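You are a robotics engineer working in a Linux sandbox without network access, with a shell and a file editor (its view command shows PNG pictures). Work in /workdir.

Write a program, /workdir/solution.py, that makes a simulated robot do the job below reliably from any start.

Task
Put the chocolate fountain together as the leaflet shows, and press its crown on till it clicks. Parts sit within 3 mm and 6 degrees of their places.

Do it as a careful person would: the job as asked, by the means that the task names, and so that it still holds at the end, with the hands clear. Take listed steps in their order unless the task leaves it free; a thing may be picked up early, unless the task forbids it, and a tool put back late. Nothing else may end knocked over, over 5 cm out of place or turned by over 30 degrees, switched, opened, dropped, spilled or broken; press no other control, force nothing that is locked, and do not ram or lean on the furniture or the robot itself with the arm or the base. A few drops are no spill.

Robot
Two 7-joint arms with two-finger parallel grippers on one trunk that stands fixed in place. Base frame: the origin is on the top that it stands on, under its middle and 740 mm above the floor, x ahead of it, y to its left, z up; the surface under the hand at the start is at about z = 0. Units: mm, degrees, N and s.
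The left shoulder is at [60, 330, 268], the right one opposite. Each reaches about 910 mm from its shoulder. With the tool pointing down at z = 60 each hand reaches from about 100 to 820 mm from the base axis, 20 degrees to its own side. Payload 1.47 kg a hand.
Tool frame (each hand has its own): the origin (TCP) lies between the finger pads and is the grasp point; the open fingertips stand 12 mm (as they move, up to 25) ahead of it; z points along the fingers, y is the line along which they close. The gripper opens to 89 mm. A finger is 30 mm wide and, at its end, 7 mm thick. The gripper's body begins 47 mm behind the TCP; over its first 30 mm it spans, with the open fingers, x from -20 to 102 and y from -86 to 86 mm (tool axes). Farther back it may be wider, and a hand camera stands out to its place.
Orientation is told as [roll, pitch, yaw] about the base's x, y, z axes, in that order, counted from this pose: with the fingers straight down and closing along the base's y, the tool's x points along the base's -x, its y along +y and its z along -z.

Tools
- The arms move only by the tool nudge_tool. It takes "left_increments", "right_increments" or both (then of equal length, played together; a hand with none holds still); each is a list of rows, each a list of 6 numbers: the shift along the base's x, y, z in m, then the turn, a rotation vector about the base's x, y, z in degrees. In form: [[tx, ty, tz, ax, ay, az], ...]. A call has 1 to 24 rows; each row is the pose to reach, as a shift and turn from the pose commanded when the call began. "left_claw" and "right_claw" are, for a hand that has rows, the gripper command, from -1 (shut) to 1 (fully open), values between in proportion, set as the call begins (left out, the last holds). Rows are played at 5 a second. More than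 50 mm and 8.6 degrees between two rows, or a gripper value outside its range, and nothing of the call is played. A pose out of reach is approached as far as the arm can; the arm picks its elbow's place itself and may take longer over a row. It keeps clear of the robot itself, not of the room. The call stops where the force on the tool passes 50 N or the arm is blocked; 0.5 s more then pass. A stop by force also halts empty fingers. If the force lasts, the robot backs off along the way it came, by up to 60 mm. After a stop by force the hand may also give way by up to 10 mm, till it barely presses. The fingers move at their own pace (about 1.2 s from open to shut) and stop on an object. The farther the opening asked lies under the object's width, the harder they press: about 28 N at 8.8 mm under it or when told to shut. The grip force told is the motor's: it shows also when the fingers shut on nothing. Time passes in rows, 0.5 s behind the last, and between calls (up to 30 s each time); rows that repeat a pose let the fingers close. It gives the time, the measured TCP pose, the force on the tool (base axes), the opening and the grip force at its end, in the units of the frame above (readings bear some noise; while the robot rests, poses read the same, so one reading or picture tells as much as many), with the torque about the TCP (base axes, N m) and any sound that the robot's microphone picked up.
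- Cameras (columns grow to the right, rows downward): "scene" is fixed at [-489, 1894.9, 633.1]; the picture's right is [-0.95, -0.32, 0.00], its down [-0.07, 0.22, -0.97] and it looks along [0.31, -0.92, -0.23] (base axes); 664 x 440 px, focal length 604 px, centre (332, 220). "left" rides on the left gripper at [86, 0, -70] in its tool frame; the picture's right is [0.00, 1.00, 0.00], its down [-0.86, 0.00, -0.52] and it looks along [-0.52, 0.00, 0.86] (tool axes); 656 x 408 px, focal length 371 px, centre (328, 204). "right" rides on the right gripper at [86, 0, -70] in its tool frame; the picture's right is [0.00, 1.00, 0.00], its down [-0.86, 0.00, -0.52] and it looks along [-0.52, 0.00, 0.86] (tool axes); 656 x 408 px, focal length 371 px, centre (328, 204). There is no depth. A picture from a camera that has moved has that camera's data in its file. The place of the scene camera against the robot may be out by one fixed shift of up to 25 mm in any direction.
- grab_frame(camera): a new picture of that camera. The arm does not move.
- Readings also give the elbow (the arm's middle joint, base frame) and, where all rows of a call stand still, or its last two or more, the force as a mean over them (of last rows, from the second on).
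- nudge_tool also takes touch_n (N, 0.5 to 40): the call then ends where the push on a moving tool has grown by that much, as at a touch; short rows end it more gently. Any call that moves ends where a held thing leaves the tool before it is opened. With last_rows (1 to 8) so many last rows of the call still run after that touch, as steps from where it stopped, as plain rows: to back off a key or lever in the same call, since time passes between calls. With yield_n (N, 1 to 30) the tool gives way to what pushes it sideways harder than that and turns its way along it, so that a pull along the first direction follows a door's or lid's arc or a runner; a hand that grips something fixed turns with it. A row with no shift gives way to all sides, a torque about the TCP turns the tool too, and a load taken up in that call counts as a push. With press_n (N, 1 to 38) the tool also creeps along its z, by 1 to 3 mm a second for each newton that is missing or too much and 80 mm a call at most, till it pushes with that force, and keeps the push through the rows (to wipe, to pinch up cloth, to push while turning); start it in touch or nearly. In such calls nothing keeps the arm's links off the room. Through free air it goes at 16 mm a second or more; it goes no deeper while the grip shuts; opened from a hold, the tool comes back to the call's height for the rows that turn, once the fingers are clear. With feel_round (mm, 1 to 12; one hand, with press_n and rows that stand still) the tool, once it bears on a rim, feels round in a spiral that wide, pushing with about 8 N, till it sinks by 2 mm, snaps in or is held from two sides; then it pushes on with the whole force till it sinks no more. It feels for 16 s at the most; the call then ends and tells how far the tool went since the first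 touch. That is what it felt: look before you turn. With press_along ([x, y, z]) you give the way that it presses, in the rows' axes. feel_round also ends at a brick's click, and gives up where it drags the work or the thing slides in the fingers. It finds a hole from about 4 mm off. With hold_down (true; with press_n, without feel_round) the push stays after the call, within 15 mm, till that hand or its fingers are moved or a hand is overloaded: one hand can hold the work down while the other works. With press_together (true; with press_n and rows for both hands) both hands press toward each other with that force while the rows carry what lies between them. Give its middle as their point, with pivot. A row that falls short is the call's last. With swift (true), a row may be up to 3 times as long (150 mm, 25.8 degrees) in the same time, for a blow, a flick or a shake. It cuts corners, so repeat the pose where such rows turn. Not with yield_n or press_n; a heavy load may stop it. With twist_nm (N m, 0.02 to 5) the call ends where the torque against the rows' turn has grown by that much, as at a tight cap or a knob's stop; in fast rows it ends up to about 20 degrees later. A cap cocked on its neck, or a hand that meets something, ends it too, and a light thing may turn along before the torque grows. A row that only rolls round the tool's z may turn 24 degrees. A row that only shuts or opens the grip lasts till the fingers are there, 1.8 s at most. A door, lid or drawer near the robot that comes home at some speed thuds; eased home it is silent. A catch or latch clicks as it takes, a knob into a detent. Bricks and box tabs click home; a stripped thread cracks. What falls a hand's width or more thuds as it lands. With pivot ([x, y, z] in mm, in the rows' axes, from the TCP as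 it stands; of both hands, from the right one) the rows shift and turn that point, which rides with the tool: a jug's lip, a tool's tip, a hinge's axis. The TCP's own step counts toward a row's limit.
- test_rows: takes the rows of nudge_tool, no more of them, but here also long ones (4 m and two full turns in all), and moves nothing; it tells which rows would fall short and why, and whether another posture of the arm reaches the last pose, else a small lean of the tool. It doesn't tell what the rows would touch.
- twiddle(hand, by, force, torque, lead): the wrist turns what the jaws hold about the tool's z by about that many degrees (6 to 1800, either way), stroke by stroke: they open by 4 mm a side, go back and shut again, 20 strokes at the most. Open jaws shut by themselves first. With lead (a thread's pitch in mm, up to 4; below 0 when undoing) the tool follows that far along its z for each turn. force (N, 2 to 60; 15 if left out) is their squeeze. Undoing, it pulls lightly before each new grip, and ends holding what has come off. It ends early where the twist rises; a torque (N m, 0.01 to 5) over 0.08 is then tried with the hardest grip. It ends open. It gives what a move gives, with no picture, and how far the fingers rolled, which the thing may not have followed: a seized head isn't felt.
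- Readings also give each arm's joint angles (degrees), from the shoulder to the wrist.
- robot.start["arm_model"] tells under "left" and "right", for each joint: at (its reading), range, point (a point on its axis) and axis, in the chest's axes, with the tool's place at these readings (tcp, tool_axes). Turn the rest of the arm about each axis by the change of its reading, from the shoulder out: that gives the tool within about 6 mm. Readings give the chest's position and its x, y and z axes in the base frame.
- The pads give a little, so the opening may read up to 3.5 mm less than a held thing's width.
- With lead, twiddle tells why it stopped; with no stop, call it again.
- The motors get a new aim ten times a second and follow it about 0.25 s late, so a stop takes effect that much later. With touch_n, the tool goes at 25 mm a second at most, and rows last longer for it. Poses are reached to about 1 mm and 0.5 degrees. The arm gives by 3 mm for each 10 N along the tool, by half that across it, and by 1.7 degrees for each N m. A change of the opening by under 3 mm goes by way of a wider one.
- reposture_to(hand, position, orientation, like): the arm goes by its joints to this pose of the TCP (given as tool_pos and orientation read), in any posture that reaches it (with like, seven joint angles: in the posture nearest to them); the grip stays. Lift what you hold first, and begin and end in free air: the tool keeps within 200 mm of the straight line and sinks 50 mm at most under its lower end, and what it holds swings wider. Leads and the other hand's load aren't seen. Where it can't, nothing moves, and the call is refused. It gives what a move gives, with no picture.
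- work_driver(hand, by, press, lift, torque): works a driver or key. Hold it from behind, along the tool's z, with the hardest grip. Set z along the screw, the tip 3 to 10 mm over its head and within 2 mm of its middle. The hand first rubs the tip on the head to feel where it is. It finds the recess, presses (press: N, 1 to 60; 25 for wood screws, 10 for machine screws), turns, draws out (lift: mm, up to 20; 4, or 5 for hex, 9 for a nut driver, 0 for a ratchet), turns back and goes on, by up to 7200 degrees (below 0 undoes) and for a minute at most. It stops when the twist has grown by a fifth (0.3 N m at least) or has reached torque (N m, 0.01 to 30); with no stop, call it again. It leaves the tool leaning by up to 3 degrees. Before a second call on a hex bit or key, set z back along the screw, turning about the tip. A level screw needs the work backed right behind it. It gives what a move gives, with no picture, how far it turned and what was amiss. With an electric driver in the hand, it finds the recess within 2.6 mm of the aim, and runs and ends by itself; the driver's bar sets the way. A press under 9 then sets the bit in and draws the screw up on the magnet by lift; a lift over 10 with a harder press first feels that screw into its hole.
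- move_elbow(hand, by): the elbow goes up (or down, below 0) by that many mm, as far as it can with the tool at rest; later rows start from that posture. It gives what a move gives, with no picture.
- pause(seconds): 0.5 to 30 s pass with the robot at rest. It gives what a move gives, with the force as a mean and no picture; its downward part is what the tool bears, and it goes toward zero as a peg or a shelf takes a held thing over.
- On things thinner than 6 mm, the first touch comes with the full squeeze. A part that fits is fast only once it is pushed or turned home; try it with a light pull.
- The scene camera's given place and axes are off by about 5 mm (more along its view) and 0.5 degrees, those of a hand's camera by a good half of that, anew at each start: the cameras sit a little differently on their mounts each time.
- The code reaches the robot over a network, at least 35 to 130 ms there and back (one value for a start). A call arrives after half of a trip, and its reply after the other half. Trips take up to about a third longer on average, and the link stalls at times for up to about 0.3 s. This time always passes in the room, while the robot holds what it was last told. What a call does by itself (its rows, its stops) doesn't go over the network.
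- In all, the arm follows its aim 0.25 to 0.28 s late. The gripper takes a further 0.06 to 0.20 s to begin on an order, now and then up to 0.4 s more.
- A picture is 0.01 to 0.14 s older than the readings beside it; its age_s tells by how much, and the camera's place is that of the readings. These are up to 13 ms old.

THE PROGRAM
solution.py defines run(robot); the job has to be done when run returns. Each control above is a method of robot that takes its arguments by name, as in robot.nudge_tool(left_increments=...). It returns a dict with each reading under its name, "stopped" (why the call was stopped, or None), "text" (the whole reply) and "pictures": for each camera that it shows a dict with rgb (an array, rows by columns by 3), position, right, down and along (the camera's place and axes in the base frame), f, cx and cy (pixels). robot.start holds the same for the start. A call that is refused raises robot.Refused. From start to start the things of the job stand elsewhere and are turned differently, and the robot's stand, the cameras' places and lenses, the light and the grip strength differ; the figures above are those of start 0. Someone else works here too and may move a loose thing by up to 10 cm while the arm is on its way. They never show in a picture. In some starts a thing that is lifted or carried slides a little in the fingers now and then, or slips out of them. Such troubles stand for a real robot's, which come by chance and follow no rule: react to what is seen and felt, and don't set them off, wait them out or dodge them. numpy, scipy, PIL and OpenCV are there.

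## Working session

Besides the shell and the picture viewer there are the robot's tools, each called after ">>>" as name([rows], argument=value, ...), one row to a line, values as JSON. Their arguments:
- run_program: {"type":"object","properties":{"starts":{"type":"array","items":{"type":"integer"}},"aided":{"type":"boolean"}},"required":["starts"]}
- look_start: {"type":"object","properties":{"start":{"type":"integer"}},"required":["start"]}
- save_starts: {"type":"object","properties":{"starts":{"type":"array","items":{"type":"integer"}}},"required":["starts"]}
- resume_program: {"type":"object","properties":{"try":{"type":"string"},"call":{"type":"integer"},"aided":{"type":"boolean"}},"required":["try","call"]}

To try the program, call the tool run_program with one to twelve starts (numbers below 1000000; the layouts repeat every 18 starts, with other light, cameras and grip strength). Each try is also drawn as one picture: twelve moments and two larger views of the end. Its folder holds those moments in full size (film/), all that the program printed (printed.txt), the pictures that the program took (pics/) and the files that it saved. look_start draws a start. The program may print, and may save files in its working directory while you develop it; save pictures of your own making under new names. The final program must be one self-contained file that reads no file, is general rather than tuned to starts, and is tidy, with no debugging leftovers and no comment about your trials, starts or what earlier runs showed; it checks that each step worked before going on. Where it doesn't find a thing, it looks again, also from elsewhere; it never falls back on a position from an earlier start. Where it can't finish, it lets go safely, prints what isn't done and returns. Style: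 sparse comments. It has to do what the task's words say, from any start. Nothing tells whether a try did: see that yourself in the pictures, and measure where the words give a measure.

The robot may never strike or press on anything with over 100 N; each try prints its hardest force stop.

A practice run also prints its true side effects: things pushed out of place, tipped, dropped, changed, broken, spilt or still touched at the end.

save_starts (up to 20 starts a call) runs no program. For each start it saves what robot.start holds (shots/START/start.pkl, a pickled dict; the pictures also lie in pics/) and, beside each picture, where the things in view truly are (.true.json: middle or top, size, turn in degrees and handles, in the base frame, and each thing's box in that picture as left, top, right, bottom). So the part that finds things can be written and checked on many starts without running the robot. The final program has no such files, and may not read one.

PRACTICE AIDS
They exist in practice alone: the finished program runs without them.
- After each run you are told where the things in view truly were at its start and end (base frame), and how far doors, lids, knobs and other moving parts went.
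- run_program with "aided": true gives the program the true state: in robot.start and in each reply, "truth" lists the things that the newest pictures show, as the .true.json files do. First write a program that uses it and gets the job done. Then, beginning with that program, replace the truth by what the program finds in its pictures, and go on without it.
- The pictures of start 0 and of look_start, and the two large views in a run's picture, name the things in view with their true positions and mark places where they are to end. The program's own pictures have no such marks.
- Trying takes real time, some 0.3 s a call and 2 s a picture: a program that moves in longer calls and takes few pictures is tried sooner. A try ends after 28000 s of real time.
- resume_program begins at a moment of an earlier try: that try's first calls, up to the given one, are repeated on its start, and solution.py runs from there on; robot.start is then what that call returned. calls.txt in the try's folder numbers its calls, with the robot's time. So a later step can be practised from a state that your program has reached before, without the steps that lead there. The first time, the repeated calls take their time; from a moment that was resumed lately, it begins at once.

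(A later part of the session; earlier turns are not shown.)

View /workdir/runs/002_start1/pics/000_scene.png

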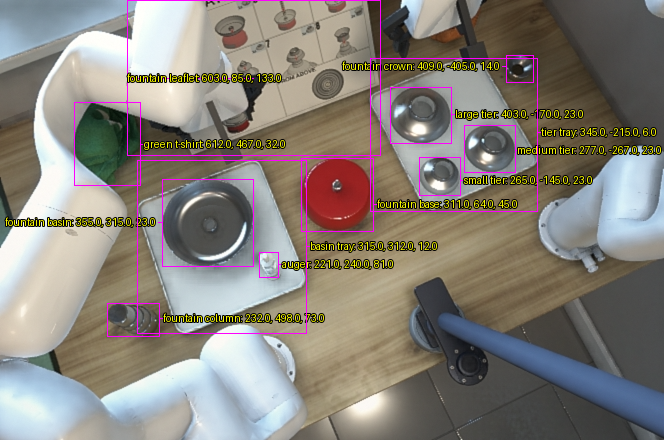

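View /workdir/runs/002_start1/pics/000_right.png

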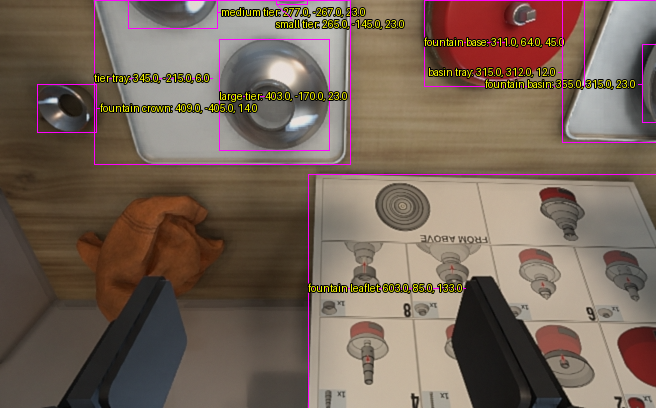

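```bash
cd /workdir; cat > tab.py <<'E'
import json,pickle,numpy as np
from PIL import Image
for s in range(18):
    t=json.load(open(f'shots/{s}/pics/000_scene.true.json'))
    d=pickle.load(open(f'shots/{s}/start.pkl','rb'))
    print('---',s,'L',d['left_tool_pos'],'R',d['right_tool_pos'],'scene',d['pictures']['scene']['position'],d['pictures']['scene']['f'],d['pictures']['scene']['rgb'].shape, d['pictures']['left']['f'],d['pictures']['left']['rgb'].shape, d['arm_model']['left']['point'][0], d['chest position'])
    for th in t['things']:
        print('   ',th['name'],th['centre'],th.get('size'),th.get('yaw'),th.get('tilt'),th.get('foot_top_z',th.get('top_z')))
ims=[Image.fromarray(pickle.load(open(f'shots/{s}/start.pkl','rb'))['pictures']['scene']['rgb']) for s in range(18)]
for k in range(2):
    M=Image.new('RGB',(664*3,440*3))
    for i in range(9): M.paste(ims[k*9+i],((i%3)*664,(i//3)*440))
    M.save(f'pics/m{k}.png')
E
python3 tab.py
```

```text
--- 0 L [462.7, -0.3, 289.9] R [549.9, -330.5, 289.9] scene [-489.  1894.9  633.1] 604.4 (440, 664, 3) 370.8 (408, 656, 3) [60.0, 330.0, 0.0] [0.2, 0.0, 267.9]
    fountain base [275.0, -73.0, 45.0] [144.0, 144.0, 90.0] -136.0 0 [0.0, 90.0]
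    fountain basin [385.0, 190.0, 23.0] [172.0, 172.0, 37.0] 90.0 0 [4.0, 41.0]
    auger [253.0, 110.0, 81.0] [24.0, 24.0, 146.0] 90.0 0 [8.0, 154.0]
    fountain column [168.0, 302.0, 73.0] [52.0, 52.0, 146.0] -125.0 0 [0.0, 146.0]
    large tier [403.0, -320.0, 23.0] [128.0, 128.0, 38.0] 90.0 0 [4.0, 42.0]
    medium tier [277.0, -417.0, 23.0] [104.0, 104.0, 38.0] 90.0 0 [4.0, 42.0]
    small tier [76.0, -130.0, 19.0] [82.0, 82.0, 38.0] 7.0 0 [0.0, 38.0]
    fountain crown [248.0, -533.0, 14.0] [54.0, 54.0, 28.0] 54.0 0 [0.0, 28.0]
    fountain leaflet [610.0, -97.0, 133.0] [420.0, 193.0, 265.0] -88.0 0 [0.0, 265.0]
    orange t-shirt [618.0, -503.0, 36.0] None None None 126.0
    tier tray [345.0, -365.0, 6.0] [260.0, 280.0, 12.0] -90.0 0 [0.0, 12.0]
    basin tray [345.0, 185.0, 12.0] [260.0, 280.0, 23.0] -90.0 0 [0.0, 23.0]
    green t-shirt [612.0, 317.0, 32.0] None None None 112.0
--- 1 L [405.2, 224.1, 305.5] R [375.6, -111.0, 366.9] scene [ -10.9  233.6 1121.5] 573.7 (440, 664, 3) 370.8 (408, 656, 3) [60.0, 330.0, 0.0] [0.0, 0.3, 267.9]
    fountain base [311.0, 64.0, 45.0] [144.0, 144.0, 90.0] 15.0 0 [0.0, 90.0]
    fountain basin [355.0, 315.0, 23.0] [172.0, 172.0, 37.0] 88.0 0 [4.0, 41.0]
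    auger [221.0, 240.0, 81.0] [24.0, 24.0, 146.0] 88.0 0 [8.0, 154.0]
    fountain column [232.0, 498.0, 73.0] [52.0, 52.0, 146.0] -15.0 0 [0.0, 146.0]
    large tier [403.0, -170.0, 23.0] [128.0, 128.0, 38.0] 90.0 0 [4.0, 42.0]
    medium tier [277.0, -267.0, 23.0] [104.0, 104.0, 38.0] 90.0 0 [4.0, 42.0]
    small tier [265.0, -145.0, 23.0] [82.0, 82.0, 38.0] 90.0 0 [4.0, 42.0]
    fountain crown [409.0, -405.0, 14.0] [54.0, 54.0, 28.0] 65.0 0 [0.0, 28.0]
    fountain leaflet [603.0, 85.0, 133.0] [420.0, 193.0, 265.0] -92.0 0 [0.0, 265.0]
    basin tray [315.0, 312.0, 12.0] [260.0, 280.0, 23.0] -92.0 0 [0.0, 23.0]
    tier tray [345.0, -215.0, 6.0] [260.0, 280.0, 12.0] -90.0 0 [0.0, 12.0]
    green t-shirt [612.0, 467.0, 32.0] None None None 112.0
--- 2 L [386.9, 59.7, 316.6] R [447.5, -219.9, 344.5] scene [ -10.9 -176.2 1032.4] 604.4 (440, 664, 3) 370.8 (408, 656, 3) [60.0, 330.0, 0.0] [-0.0, 0.1, 268.0]
    fountain base [237.0, 11.0, 45.0] [144.0, 144.0, 90.0] 8.0 0 [0.0, 90.0]
    fountain basin [354.0, 283.0, 23.0] [172.0, 172.0, 37.0] 100.0 0 [4.0, 41.0]
    auger [237.0, 182.0, 81.0] [24.0, 24.0, 146.0] 100.0 0 [8.0, 154.0]
    fountain column [178.0, 408.0, 73.0] [52.0, 52.0, 146.0] 45.0 0 [0.0, 146.0]
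    large tier [403.0, -220.0, 23.0] [128.0, 128.0, 38.0] 90.0 0 [4.0, 42.0]
    medium tier [277.0, -317.0, 23.0] [104.0, 104.0, 38.0] 90.0 0 [4.0, 42.0]
    small tier [265.0, -195.0, 23.0] [82.0, 82.0, 38.0] 90.0 0 [4.0, 42.0]
    fountain crown [379.0, -345.0, 18.0] [54.0, 54.0, 28.0] 49.0 0 [4.0, 32.0]
    fountain leaflet [611.0, 40.0, 133.0] [420.0, 193.0, 265.0] -88.0 0 [0.0, 265.0]
    tier tray [345.0, -265.0, 6.0] [260.0, 280.0, 12.0] -90.0 0 [0.0, 12.0]
    basin tray [316.0, 271.0, 12.0] [260.0, 280.0, 23.0] -80.0 0 [0.0, 23.0]
    orange t-shirt [618.0, -403.0, 36.0] None None None 126.0
--- 3 L [372.8, 120.2, 330.1] R [336.4, -200.6, 363.9] scene [-116.6   57.9 1077.6] 604.4 (440, 664, 3) 370.8 (408, 656, 3) [60.0, 330.0, 0.0] [0.0, -0.1, 267.9]
    fountain base [340.0, 16.0, 45.0] [144.0, 144.0, 90.0] 21.0 0 [0.0, 90.0]
    fountain basin [375.0, 272.0, 23.0] [172.0, 172.0, 37.0] -85.0 0 [4.0, 41.0]
    auger [253.0, 210.0, 81.0] [24.0, 24.0, 146.0] 90.0 0 [8.0, 154.0]
    large tier [403.0, -220.0, 23.0] [128.0, 128.0, 38.0] 90.0 0 [4.0, 42.0]
    medium tier [277.0, -317.0, 23.0] [104.0, 104.0, 38.0] 90.0 0 [4.0, 42.0]
    small tier [265.0, -195.0, 23.0] [82.0, 82.0, 38.0] 90.0 0 [4.0, 42.0]
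    fountain crown [336.0, -461.0, 14.0] [54.0, 54.0, 28.0] -164.0 0 [0.0, 28.0]
    tier tray [345.0, -265.0, 6.0] [260.0, 280.0, 12.0] -90.0 0 [0.0, 12.0]
    basin tray [345.0, 285.0, 12.0] [260.0, 280.0, 23.0] -90.0 0 [0.0, 23.0]
    fountain leaflet [603.0, -55.0, 133.0] [420.0, 193.0, 265.0] -89.0 0 [0.0, 265.0]
--- 4 L [526.2, 89.9, 362.3] R [350.0, -302.7, 367.2] scene [  -2.9 -266.  1057.3] 447.2 (440, 664, 3) 370.8 (408, 656, 3) [60.0, 330.0, 0.0] [-0.0, -0.1, 268.1]
    fountain base [250.0, -50.0, 45.0] [144.0, 144.0, 90.0] -36.0 0 [0.0, 90.0]
    fountain basin [358.0, 292.0, 23.0] [172.0, 172.0, 37.0] -71.0 1 [3.0, 43.0]
    auger [253.0, 160.0, 81.0] [24.0, 24.0, 146.0] 90.0 0 [8.0, 154.0]
    fountain column [116.0, 233.0, 73.0] [52.0, 52.0, 146.0] 68.0 0 [0.0, 146.0]
    large tier [418.0, -272.0, 23.0] [128.0, 128.0, 38.0] -87.0 0 [4.0, 42.0]
    medium tier [277.0, -367.0, 23.0] [104.0, 104.0, 38.0] 90.0 0 [4.0, 42.0]
    small tier [45.0, -124.0, 19.0] [82.0, 82.0, 38.0] -133.0 0 [0.0, 38.0]
    fountain crown [276.0, -213.0, 18.0] [54.0, 54.0, 28.0] -16.0 0 [4.0, 32.0]
    fountain leaflet [609.0, -10.0, 133.0] [420.0, 193.0, 265.0] -94.0 0 [0.0, 265.0]
    tier tray [345.0, -315.0, 6.0] [260.0, 280.0, 12.0] -90.0 0 [0.0, 12.0]
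    basin tray [345.0, 235.0, 12.0] [260.0, 280.0, 23.0] -90.0 0 [0.0, 23.0]
    green t-shirt [611.0, 367.0, 32.0] None None None 112.0
--- 5 L [318.4, -36.1, 370.8] R [394.9, -412.5, 297.6] scene [ -44.7   46.1 1030. ] 540.0 (440, 664, 3) 370.8 (408, 656, 3) [60.0, 330.0, 0.0] [-0.1, 0.0, 268.0]
    fountain base [264.0, -106.0, 45.0] [144.0, 144.0, 90.0] 61.0 0 [0.0, 90.0]
    fountain basin [364.0, 181.0, 23.0] [172.0, 172.0, 37.0] 88.0 0 [4.0, 41.0]
    auger [230.0, 104.0, 81.0] [24.0, 24.0, 146.0] 88.0 0 [8.0, 154.0]
    fountain column [216.0, 193.0, 77.0] [52.0, 52.0, 146.0] 161.0 0 [4.0, 150.0]
    large tier [403.0, -320.0, 23.0] [128.0, 128.0, 38.0] 90.0 0 [4.0, 42.0]
    medium tier [277.0, -417.0, 23.0] [104.0, 104.0, 38.0] 90.0 0 [4.0, 42.0]
    small tier [265.0, -295.0, 23.0] [82.0, 82.0, 38.0] 90.0 0 [4.0, 42.0]
    fountain crown [345.0, -572.0, 14.0] [54.0, 54.0, 28.0] 164.0 0 [0.0, 28.0]
    tier tray [345.0, -365.0, 6.0] [260.0, 280.0, 12.0] -90.0 0 [0.0, 12.0]
    orange t-shirt [618.0, -503.0, 36.0] None None None 126.0
    fountain leaflet [609.0, -89.0, 133.0] [420.0, 193.0, 265.0] -87.0 0 [0.0, 265.0]
    basin tray [324.0, 177.0, 12.0] [260.0, 280.0, 23.0] -92.0 0 [0.0, 23.0]
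--- 6 L [318.1, 39.3, 370.9] R [389.0, -251.1, 345.7] scene [  67.7 -241.2 1076.7] 578.3 (440, 664, 3) 370.8 (408, 656, 3) [60.0, 330.0, 0.0] [-0.1, -0.0, 267.9]
    fountain base [359.0, -32.0, 45.0] [144.0, 144.0, 90.0] 28.0 0 [0.0, 90.0]
    fountain basin [369.0, 200.0, 23.0] [172.0, 172.0, 37.0] -85.0 0 [4.0, 41.0]
    auger [231.0, 153.0, 81.0] [24.0, 24.0, 146.0] 93.0 0 [8.0, 154.0]
    fountain column [206.0, 301.0, 77.0] [52.0, 52.0, 146.0] 70.0 0 [4.0, 150.0]
    large tier [403.0, -270.0, 23.0] [128.0, 128.0, 38.0] 90.0 0 [4.0, 42.0]
    medium tier [277.0, -367.0, 23.0] [104.0, 104.0, 38.0] 90.0 0 [4.0, 42.0]
    small tier [136.0, -112.0, 19.0] [82.0, 82.0, 38.0] -95.0 0 [0.0, 38.0]
    fountain crown [425.0, -393.0, 18.0] [54.0, 54.0, 28.0] 90.0 0 [4.0, 32.0]
    tier tray [345.0, -315.0, 6.0] [260.0, 280.0, 12.0] -90.0 0 [0.0, 12.0]
    fountain leaflet [600.0, -18.0, 133.0] [420.0, 193.0, 265.0] -89.0 0 [0.0, 265.0]
    basin tray [320.0, 232.0, 12.0] [260.0, 280.0, 23.0] -87.0 0 [0.0, 23.0]
    orange t-shirt [618.0, -453.0, 36.0] None None None 126.0
--- 7 L [461.5, -34.6, 241.1] R [367.9, -424.0, 322.0] scene [  74.   -92.3 1083.5] 498.5 (440, 664, 3) 370.8 (408, 656, 3) [60.0, 330.0, 0.0] [-0.1, 0.1, 267.9]
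    fountain base [145.0, -170.0, 45.0] [144.0, 144.0, 90.0] 58.0 0 [0.0, 90.0]
    fountain basin [356.0, 92.0, 23.0] [172.0, 172.0, 37.0] 87.0 0 [4.0, 41.0]
    auger [220.0, 18.0, 81.0] [24.0, 24.0, 146.0] 87.0 0 [8.0, 154.0]
    fountain column [219.0, 117.0, 77.0] [52.0, 52.0, 146.0] -79.0 0 [4.0, 150.0]
    large tier [379.0, -169.0, 19.0] [128.0, 128.0, 38.0] 48.0 0 [0.0, 38.0]
    medium tier [275.0, -509.0, 23.0] [104.0, 104.0, 38.0] 90.0 0 [4.0, 42.0]
    small tier [262.0, -388.0, 23.0] [82.0, 82.0, 38.0] 90.0 0 [4.0, 42.0]
    fountain crown [385.0, -559.0, 18.0] [54.0, 54.0, 28.0] 33.0 0 [4.0, 32.0]
    fountain leaflet [600.0, -151.0, 133.0] [420.0, 193.0, 265.0] -91.0 0 [0.0, 265.0]
    basin tray [315.0, 88.0, 12.0] [260.0, 280.0, 23.0] -93.0 0 [0.0, 23.0]
    tier tray [343.0, -457.0, 6.0] [260.0, 280.0, 12.0] -90.0 0 [0.0, 12.0]
    green t-shirt [612.0, 217.0, 32.0] None None None 112.0
    orange t-shirt [618.0, -603.0, 36.0] None None None 126.0
--- 8 L [344.0, 309.5, 335.7] R [388.5, -52.5, 340.8] scene [-160.3 -269.3  886.5] 499.1 (440, 664, 3) 370.8 (408, 656, 3) [60.0, 330.0, 0.0] [0.2, 0.1, 268.0]
    fountain base [349.0, 80.0, 45.0] [144.0, 144.0, 90.0] -16.0 0 [0.0, 90.0]
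    fountain basin [371.0, 405.0, 23.0] [172.0, 172.0, 37.0] 92.0 0 [4.0, 41.0]
    auger [241.0, 321.0, 81.0] [24.0, 24.0, 146.0] 92.0 0 [8.0, 154.0]
    fountain column [311.0, 224.0, 73.0] [52.0, 52.0, 146.0] 117.0 0 [0.0, 146.0]
    large tier [403.0, -120.0, 23.0] [128.0, 128.0, 38.0] 90.0 0 [4.0, 42.0]
    medium tier [277.0, -217.0, 23.0] [104.0, 104.0, 38.0] 90.0 0 [4.0, 42.0]
    small tier [102.0, 63.0, 19.0] [82.0, 82.0, 38.0] -93.0 0 [0.0, 38.0]
    fountain crown [63.0, -143.0, 14.0] [54.0, 54.0, 28.0] -65.0 0 [0.0, 28.0]
    basin tray [331.0, 398.0, 12.0] [260.0, 280.0, 23.0] -88.0 0 [0.0, 23.0]
    tier tray [345.0, -165.0, 6.0] [260.0, 280.0, 12.0] -90.0 0 [0.0, 12.0]
    fountain leaflet [613.0, 99.0, 133.0] [420.0, 193.0, 265.0] -92.0 0 [0.0, 265.0]
--- 9 L [382.6, 260.2, 301.2] R [387.4, -57.7, 308.9] scene [ -79.7   87.2 1111.1] 604.4 (440, 664, 3) 370.8 (408, 656, 3) [60.0, 330.0, 0.0] [-0.0, 0.0, 268.2]
    fountain base [193.0, 138.0, 45.0] [144.0, 144.0, 90.0] 170.0 0 [0.0, 90.0]
    fountain basin [365.0, 465.0, 23.0] [172.0, 172.0, 37.0] -172.0 0 [4.0, 42.0]
    auger [235.0, 318.0, 81.0] [24.0, 24.0, 146.0] 96.0 0 [8.0, 154.0]
    fountain column [422.0, 205.0, 73.0] [52.0, 52.0, 146.0] 59.0 0 [0.0, 146.0]
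    large tier [377.0, 60.0, 19.0] [128.0, 128.0, 38.0] -159.0 0 [0.0, 38.0]
    medium tier [277.0, -217.0, 23.0] [104.0, 104.0, 38.0] 90.0 0 [4.0, 42.0]
    small tier [366.0, -343.0, 19.0] [82.0, 82.0, 38.0] 45.0 0 [0.0, 38.0]
    fountain crown [164.0, -29.0, 14.0] [54.0, 54.0, 28.0] -91.0 0 [0.0, 28.0]
    fountain leaflet [610.0, 160.0, 133.0] [420.0, 193.0, 265.0] -87.0 0 [0.0, 265.0]
    tier tray [345.0, -165.0, 6.0] [260.0, 280.0, 12.0] -90.0 0 [0.0, 12.0]
    basin tray [318.0, 403.0, 12.0] [260.0, 280.0, 23.0] -84.0 0 [0.0, 23.0]
    orange t-shirt [618.0, -303.0, 36.0] None None None 126.0
    green t-shirt [612.0, 517.0, 32.0] None None None 112.0
--- 10 L [399.5, 234.2, 363.7] R [358.4, -157.6, 347.7] scene [-114.2   43.1 1098.4] 604.4 (440, 664, 3) 370.8 (408, 656, 3) [60.0, 330.0, 0.0] [-0.0, 0.0, 267.9]
    fountain base [258.0, 43.0, 45.0] [144.0, 144.0, 90.0] -79.0 0 [0.0, 90.0]
    fountain basin [356.0, 349.0, 23.0] [172.0, 172.0, 37.0] 88.0 0 [4.0, 41.0]
    auger [221.0, 275.0, 81.0] [24.0, 24.0, 146.0] 88.0 0 [8.0, 154.0]
    fountain column [265.0, 172.0, 73.0] [52.0, 52.0, 146.0] -89.0 0 [0.0, 146.0]
    large tier [366.0, -166.0, 23.0] [128.0, 128.0, 38.0] 90.0 0 [4.0, 42.0]
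    medium tier [224.0, -264.0, 23.0] [104.0, 104.0, 38.0] 66.0 0 [4.0, 42.0]
    small tier [218.0, -128.0, 23.0] [82.0, 82.0, 38.0] -166.0 0 [4.0, 42.0]
    fountain crown [475.0, -414.0, 14.0] [54.0, 54.0, 28.0] 44.0 0 [0.0, 28.0]
    tier tray [308.0, -211.0, 6.0] [260.0, 280.0, 12.0] -90.0 0 [0.0, 12.0]
    basin tray [316.0, 346.0, 12.0] [260.0, 280.0, 23.0] -92.0 0 [0.0, 23.0]
    fountain leaflet [597.0, 38.0, 133.0] [420.0, 193.0, 265.0] -86.0 0 [0.0, 265.0]
--- 11 L [389.2, 43.8, 319.3] R [473.2, -291.4, 266.3] scene [-136.8 -418.6  860.1] 585.6 (440, 664, 3) 370.8 (408, 656, 3) [60.0, 330.0, 0.0] [0.3, 0.0, 268.0]
    fountain base [170.0, -5.0, 45.0] [144.0, 144.0, 90.0] 139.0 0 [0.0, 90.0]
    fountain basin [321.0, 276.0, 23.0] [172.0, 172.0, 37.0] 95.0 0 [4.0, 41.0]
    auger [196.0, 186.0, 81.0] [24.0, 24.0, 146.0] 95.0 0 [8.0, 154.0]
    fountain column [204.0, 447.0, 73.0] [52.0, 52.0, 146.0] 7.0 0 [0.0, 146.0]
    large tier [353.0, -220.0, 23.0] [128.0, 128.0, 38.0] 90.0 0 [4.0, 42.0]
    medium tier [227.0, -317.0, 23.0] [104.0, 104.0, 38.0] 90.0 0 [4.0, 42.0]
    small tier [215.0, -195.0, 23.0] [82.0, 82.0, 38.0] 90.0 0 [4.0, 42.0]
    fountain crown [92.0, -189.0, 14.0] [54.0, 54.0, 28.0] -75.0 0 [0.0, 28.0]
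    orange t-shirt [568.0, -403.0, 36.0] None None None 126.0
    fountain leaflet [560.0, 27.0, 133.0] [420.0, 193.0, 265.0] -90.0 0 [0.0, 265.0]
    tier tray [295.0, -265.0, 6.0] [260.0, 280.0, 12.0] -90.0 0 [0.0, 12.0]
    basin tray [282.0, 268.0, 12.0] [260.0, 280.0, 23.0] -85.0 0 [0.0, 23.0]
--- 12 L [451.7, 433.7, 362.5] R [386.0, -67.2, 331.3] scene [ -31.1  -71.9 1033.3] 417.5 (440, 664, 3) 370.8 (408, 656, 3) [60.0, 330.0, 0.0] [-0.1, 0.0, 268.1]
    fountain base [178.0, 132.0, 45.0] [144.0, 144.0, 90.0] 70.0 0 [0.0, 90.0]
    fountain basin [317.0, 360.0, 23.0] [172.0, 172.0, 37.0] -89.0 0 [4.0, 41.0]
    auger [196.0, 298.0, 81.0] [24.0, 24.0, 146.0] 93.0 0 [8.0, 154.0]
    fountain column [173.0, 394.0, 77.0] [52.0, 52.0, 146.0] -59.0 0 [4.0, 150.0]
    large tier [353.0, -120.0, 23.0] [128.0, 128.0, 38.0] 90.0 0 [4.0, 42.0]
    medium tier [227.0, -217.0, 23.0] [104.0, 104.0, 38.0] 90.0 0 [4.0, 42.0]
    small tier [215.0, -95.0, 23.0] [82.0, 82.0, 38.0] 90.0 0 [4.0, 42.0]
    fountain crown [333.0, 97.0, 14.0] [54.0, 54.0, 28.0] 2.0 0 [0.0, 28.0]
    fountain leaflet [561.0, 103.0, 133.0] [420.0, 193.0, 265.0] -92.0 0 [0.0, 265.0]
    tier tray [295.0, -165.0, 6.0] [260.0, 280.0, 12.0] -90.0 0 [0.0, 12.0]
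    green t-shirt [562.0, 517.0, 32.0] None None None 112.0
    basin tray [285.0, 377.0, 12.0] [260.0, 280.0, 23.0] -87.0 0 [0.0, 23.0]
    orange t-shirt [568.0, -303.0, 36.0] None None None 126.0
--- 13 L [442.5, 135.6, 286.1] R [433.9, -330.0, 286.2] scene [  48.1  -28.9 1126.3] 444.3 (440, 664, 3) 370.8 (408, 656, 3) [60.0, 330.0, 0.0] [0.2, 0.0, 268.2]
    fountain base [145.0, 22.0, 45.0] [144.0, 144.0, 90.0] 4.0 0 [0.0, 90.0]
    fountain basin [385.0, 290.0, 23.0] [172.0, 172.0, 37.0] 90.0 0 [4.0, 41.0]
    auger [253.0, 210.0, 81.0] [24.0, 24.0, 146.0] 90.0 0 [8.0, 154.0]
    fountain column [165.0, 288.0, 73.0] [52.0, 52.0, 146.0] -1.0 0 [0.0, 146.0]
    large tier [403.0, -220.0, 23.0] [128.0, 128.0, 38.0] 90.0 0 [4.0, 42.0]
    medium tier [316.0, 37.0, 19.0] [104.0, 104.0, 38.0] -175.0 0 [0.0, 38.0]
    small tier [101.0, -203.0, 19.0] [82.0, 82.0, 38.0] -81.0 0 [0.0, 38.0]
    fountain crown [451.0, -348.0, 18.0] [54.0, 54.0, 28.0] 57.0 0 [4.0, 32.0]
    fountain leaflet [611.0, 6.0, 133.0] [420.0, 193.0, 265.0] -92.0 0 [0.0, 265.0]
    tier tray [345.0, -265.0, 6.0] [260.0, 280.0, 12.0] -90.0 0 [0.0, 12.0]
    orange t-shirt [618.0, -403.0, 36.0] None None None 126.0
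    basin tray [345.0, 285.0, 12.0] [260.0, 280.0, 23.0] -90.0 0 [0.0, 23.0]
    green t-shirt [612.0, 417.0, 32.0] None None None 112.0
--- 14 L [435.7, 156.2, 286.5] R [344.0, -187.0, 370.3] scene [-130.3   24.1 1092.9] 604.4 (440, 664, 3) 370.8 (408, 656, 3) [60.0, 330.0, 0.0] [-0.1, 0.0, 268.0]
    fountain base [346.0, -26.0, 45.0] [144.0, 144.0, 90.0] -113.0 0 [0.0, 90.0]
    fountain basin [385.0, 240.0, 23.0] [172.0, 172.0, 37.0] 90.0 0 [4.0, 41.0]
    auger [253.0, 160.0, 81.0] [24.0, 24.0, 146.0] 90.0 0 [8.0, 154.0]
    fountain column [164.0, 247.0, 73.0] [52.0, 52.0, 146.0] -178.0 0 [0.0, 146.0]
    large tier [403.0, -270.0, 23.0] [128.0, 128.0, 38.0] 90.0 0 [4.0, 42.0]
    medium tier [277.0, -367.0, 23.0] [104.0, 104.0, 38.0] 90.0 0 [4.0, 42.0]
    small tier [139.0, -65.0, 19.0] [82.0, 82.0, 38.0] 41.0 0 [0.0, 38.0]
    fountain crown [455.0, -485.0, 14.0] [54.0, 54.0, 28.0] -96.0 0 [0.0, 28.0]
    fountain leaflet [599.0, 18.0, 133.0] [420.0, 193.0, 265.0] -89.0 0 [0.0, 265.0]
    basin tray [345.0, 235.0, 12.0] [260.0, 280.0, 23.0] -90.0 0 [0.0, 23.0]
    green t-shirt [611.0, 367.0, 32.0] None None None 112.0
    tier tray [345.0, -315.0, 6.0] [260.0, 280.0, 12.0] -90.0 0 [0.0, 12.0]
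--- 15 L [356.6, 294.9, 332.3] R [390.6, -28.6, 320.1] scene [  28.1  110.9 1033.9] 474.0 (440, 664, 3) 370.8 (408, 656, 3) [60.0, 330.0, 0.0] [-0.1, 0.1, 268.2]
    fountain base [403.0, 120.0, 45.0] [144.0, 144.0, 90.0] 173.0 0 [0.0, 90.0]
    fountain basin [350.0, 402.0, 23.0] [172.0, 172.0, 37.0] 87.0 0 [4.0, 41.0]
    auger [215.0, 329.0, 81.0] [24.0, 24.0, 146.0] 87.0 0 [8.0, 154.0]
    fountain column [200.0, 403.0, 77.0] [52.0, 52.0, 146.0] 173.0 0 [4.0, 150.0]
    large tier [403.0, -120.0, 23.0] [128.0, 128.0, 38.0] 90.0 0 [4.0, 42.0]
    medium tier [277.0, -217.0, 23.0] [104.0, 104.0, 38.0] 90.0 0 [4.0, 42.0]
    small tier [128.0, 37.0, 19.0] [82.0, 82.0, 38.0] 95.0 0 [0.0, 38.0]
    fountain crown [95.0, -165.0, 14.0] [54.0, 54.0, 28.0] -119.0 0 [0.0, 28.0]
    fountain leaflet [615.0, 101.0, 133.0] [420.0, 193.0, 265.0] -90.0 0 [0.0, 265.0]
    tier tray [345.0, -165.0, 6.0] [260.0, 280.0, 12.0] -90.0 0 [0.0, 12.0]
    basin tray [310.0, 399.0, 12.0] [260.0, 280.0, 23.0] -93.0 0 [0.0, 23.0]
--- 16 L [366.0, 139.1, 347.1] R [418.1, -198.2, 265.3] scene [  13.8   12.  1090.7] 604.4 (440, 664, 3) 370.8 (408, 656, 3) [60.0, 330.0, 0.0] [0.1, -0.1, 267.9]
    fountain base [265.0, 37.0, 45.0] [144.0, 144.0, 90.0] 98.0 0 [0.0, 90.0]
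    fountain basin [355.0, 289.0, 23.0] [172.0, 172.0, 37.0] 95.0 0 [4.0, 41.0]
    auger [231.0, 197.0, 81.0] [24.0, 24.0, 146.0] 95.0 0 [8.0, 154.0]
    fountain column [402.0, -15.0, 73.0] [52.0, 52.0, 146.0] 71.0 0 [0.0, 146.0]
    large tier [403.0, -220.0, 23.0] [128.0, 128.0, 38.0] 90.0 0 [4.0, 42.0]
    medium tier [277.0, -317.0, 23.0] [104.0, 104.0, 38.0] 90.0 0 [4.0, 42.0]
    small tier [265.0, -195.0, 23.0] [82.0, 82.0, 38.0] 90.0 0 [4.0, 42.0]
    fountain crown [427.0, -425.0, 14.0] [54.0, 54.0, 28.0] 177.0 0 [0.0, 28.0]
    tier tray [345.0, -265.0, 6.0] [260.0, 280.0, 12.0] -90.0 0 [0.0, 12.0]
    fountain leaflet [595.0, 10.0, 133.0] [420.0, 193.0, 265.0] -90.0 0 [0.0, 265.0]
    orange t-shirt [618.0, -403.0, 36.0] None None None 126.0
    basin tray [316.0, 280.0, 12.0] [260.0, 280.0, 23.0] -85.0 0 [0.0, 23.0]
--- 17 L [462.4, 13.3, 311.9] R [487.0, -441.4, 279.5] scene [ -25.4 -122.1 1073.8] 571.1 (440, 664, 3) 370.8 (408, 656, 3) [60.0, 330.0, 0.0] [0.1, -0.0, 267.9]
    fountain base [334.0, -55.0, 45.0] [144.0, 144.0, 90.0] 51.0 0 [0.0, 90.0]
    fountain basin [380.0, 219.0, 23.0] [172.0, 172.0, 37.0] 90.0 0 [4.0, 41.0]
    auger [249.0, 138.0, 81.0] [24.0, 24.0, 146.0] 90.0 0 [8.0, 154.0]
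    fountain column [290.0, 393.0, 73.0] [52.0, 52.0, 146.0] 94.0 0 [0.0, 146.0]
    large tier [403.0, -270.0, 23.0] [128.0, 128.0, 38.0] 90.0 0 [4.0, 42.0]
    medium tier [277.0, -367.0, 23.0] [104.0, 104.0, 38.0] 90.0 0 [4.0, 42.0]
    small tier [265.0, -245.0, 23.0] [82.0, 82.0, 38.0] 90.0 0 [4.0, 42.0]
    fountain crown [339.0, -472.0, 14.0] [54.0, 54.0, 28.0] 86.0 0 [0.0, 28.0]
    orange t-shirt [618.0, -453.0, 36.0] None None None 126.0
    fountain leaflet [613.0, -53.0, 133.0] [420.0, 193.0, 265.0] -91.0 0 [0.0, 265.0]
    tier tray [345.0, -315.0, 6.0] [260.0, 280.0, 12.0] -90.0 0 [0.0, 12.0]
    basin tray [340.0, 214.0, 12.0] [260.0, 280.0, 23.0] -90.0 0 [0.0, 23.0]
```

View /workdir/pics/m0.png

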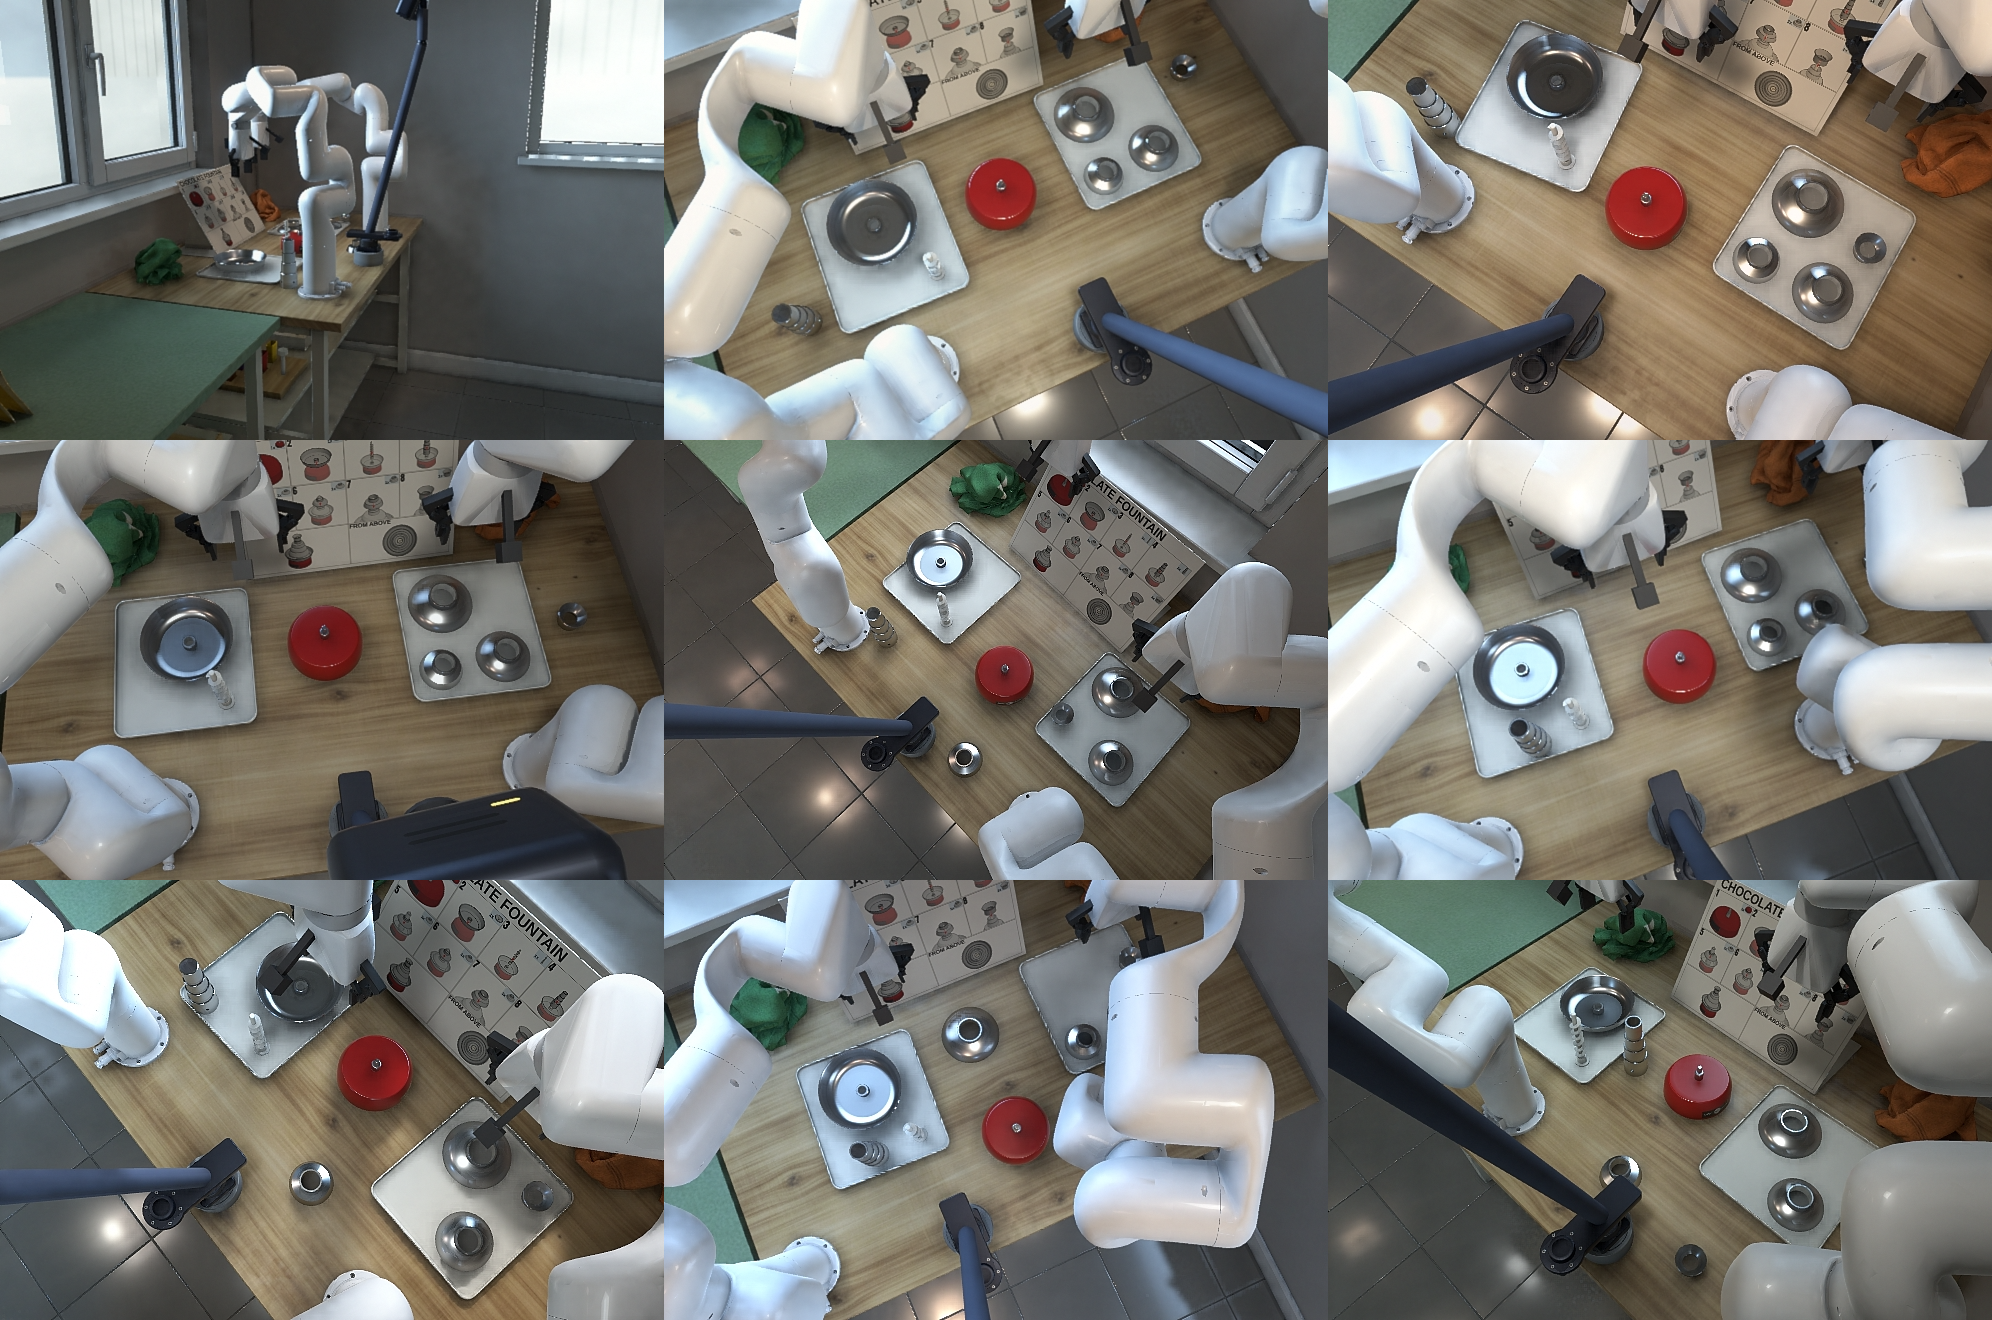

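View /workdir/pics/m1.png

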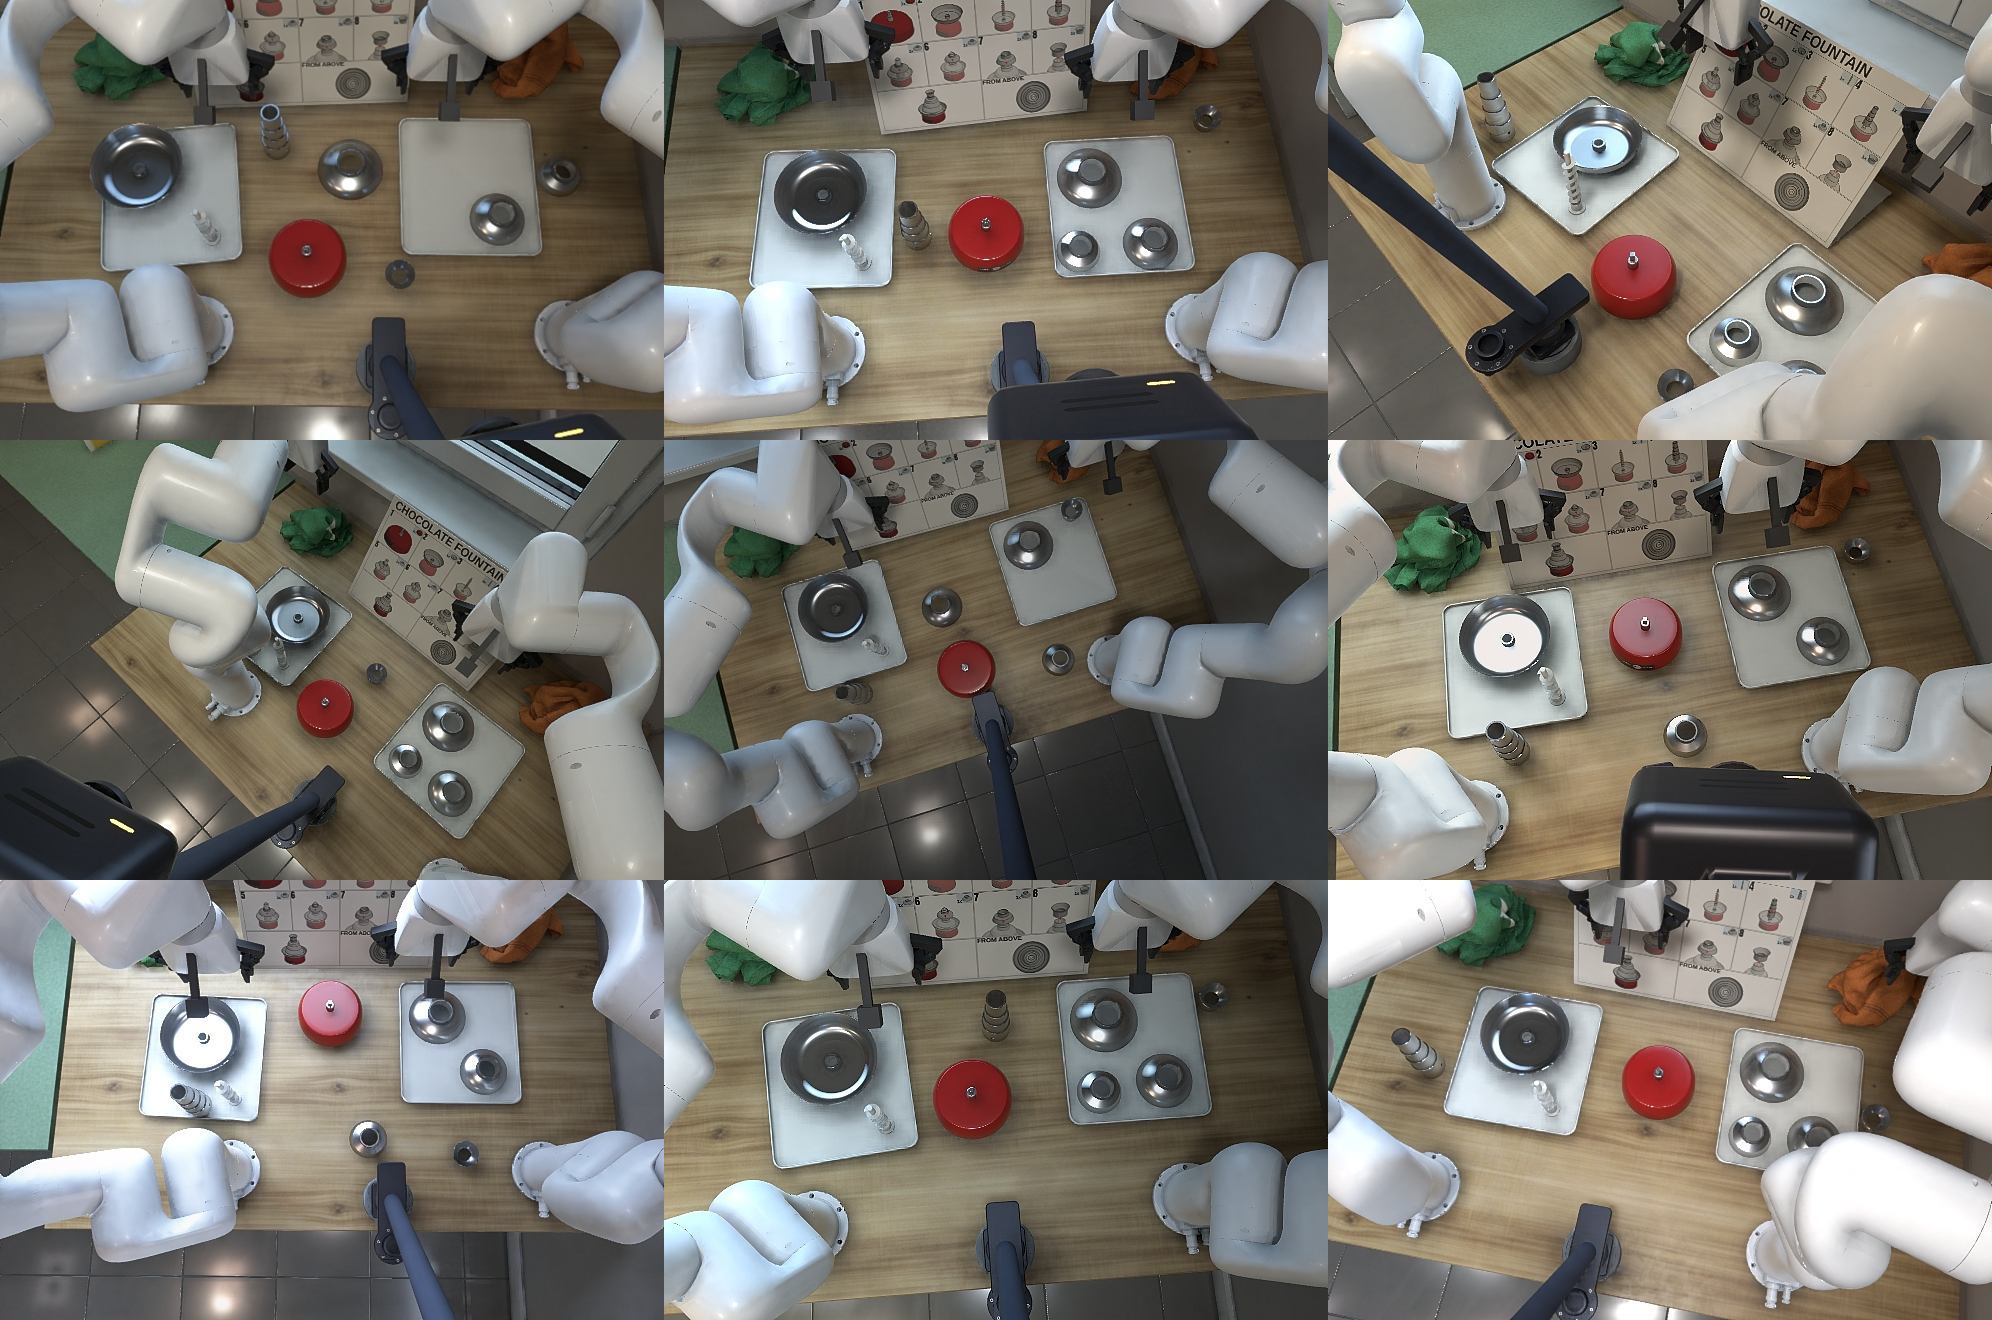

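```bash
mkdir -p /workdir/dev; cd /workdir; cat > dev/lib0.py <<'E'
import numpy as np, cv2, pickle
from scipy.spatial.transform import Rotation as Rot
R0 = np.diag([-1.0, 1.0, -1.0])
def ori(r=0,p=0,y=0): return Rot.from_euler('xyz',[r,p,y],degrees=True).as_matrix()@R0
class Bot:
    def __init__(s, robot):
        s.r=robot; s.last=robot.start; s.n=0; s.truth={}
        s.upd(robot.start)
    def upd(s,o):
        s.last=o
        t=o.get('truth')
        if t:
            th=t['things'] if isinstance(t,dict) else t
            for x in th: s.truth[x['name']]=x
        return o
    def pos(s,h): return np.array(s.last[h+'_tool_pos'],float)
    def R(s,h): return ori(*s.last[h+'_orientation'])
    def move(s,h,p=None,R=None,claw=None,step=40,astep=8,hold=0,**kw):
        p0,Ra=s.pos(h),s.R(h)
        p=p0 if p is None else np.array(p,float); R=Ra if R is None else R
        d=p-p0; rv=Rot.from_matrix(R@Ra.T).as_rotvec(degrees=True)
        n=max(1,int(np.ceil(max(np.linalg.norm(d)/step,np.linalg.norm(rv)/astep))))
        if n+hold>24:
            f=(24-hold-1)/n
            s.move(h,p0+d*f,Rot.from_rotvec(rv*f,degrees=True).as_matrix()@Ra,claw,step,astep,0,**kw)
            if s.last['stopped']: return s.last
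            return s.move(h,p,R,claw,step,astep,hold,**kw)
        rows=[list(d*k/n/1000)+list(rv*k/n) for k in range(1,n+1)]
        rows+= [rows[-1]]*hold
        a={h+'_increments':[[float(v) for v in r] for r in rows]}
        if claw is not None: a[h+'_claw']=claw
        o=s.upd(s.r.nudge_tool(**a,**kw))
        print('move',h,np.round(p,1),'->',o[h+'_tool_pos'],o[h+'_orientation'],'F',o[h+'_ft_force'],'gap',o[h+'_finger_gap'],o[h+'_grasp_force'],'stop',o['stopped'],'t',o['time'])
        return o
    def pic(s,c,name=None):
        o=s.r.grab_frame(camera=c)
        t=o.get('truth')
        if t:
            th=t['things'] if isinstance(t,dict) else t
            for x in th: s.truth[x['name']]=x
        p=o['pictures'][c]
        if name:
            pickle.dump(dict(p,truth=dict(s.truth),read={k:v for k,v in s.last.items() if k not in('pictures','truth')}),open(name+'.pkl','wb'))
        return p
    def cam_at(s,h,target,dist,R,**kw):
        along=R@np.array([-0.5176,0,0.8556])
        c=np.array(target,float)-along*dist
        return s.move(h,c-R@np.array([86,0,-70.]),R,**kw)
E
cat dev/lib0.py > solution.py; cat >> solution.py <<'E'
def run(robot):
    b=Bot(robot)
    print(robot.start.get('truth'))
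    o=b.move('right',[300,-330,380])
    print(o['text']); print(o.keys(), o['pictures'].keys())
    L=np.array(b.truth['fountain leaflet']['centre'])
    b.cam_at('left',L+[0,0,20],330,ori(0,-20,0)); b.pic('left','leaf0')
    for dy in (105,-105):
        b.cam_at('left',L+[10,dy,50],215,ori(0,-20,0)); b.pic('left','leaf_%d'%dy)
    b.move('left',[330,100,330],ori())
    B=np.array(b.truth['fountain base']['centre'])
    b.cam_at('left',B+[0,0,35],200,ori()); b.pic('left','base0')
    b.cam_at('left',B+[0,0,35],140,ori()); b.pic('left','base1')
    b.move('left',[330,100,330],ori())
    for n,d in (('fountain basin',230),('auger',260),('fountain column',260)):
        B=np.array(b.truth[n]['centre'])
        b.cam_at('left',B+[0,0,20],d+100,ori()); 
        b.cam_at('left',B+[0,0,20],d,ori()); b.pic('left',n.split()[-1])
        b.move('left',b.pos('left')*[1,1,0]+[0,0,300])
    b.move('left',[350,330,330],ori())
    for n,d in (('large tier',170),('medium tier',170),('small tier',170),('fountain crown',170)):
        B=np.array(b.truth[n]['centre'])
        b.cam_at('right',B+[0,0,10],d,ori()); b.pic('right',n.replace(' ','_'))
        b.move('right',b.pos('right')*[1,1,0]+[0,0,200])
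    o=robot.grab_frame(camera='scene'); print(o['text'], o.keys())
E
```

```text
(no output)
```

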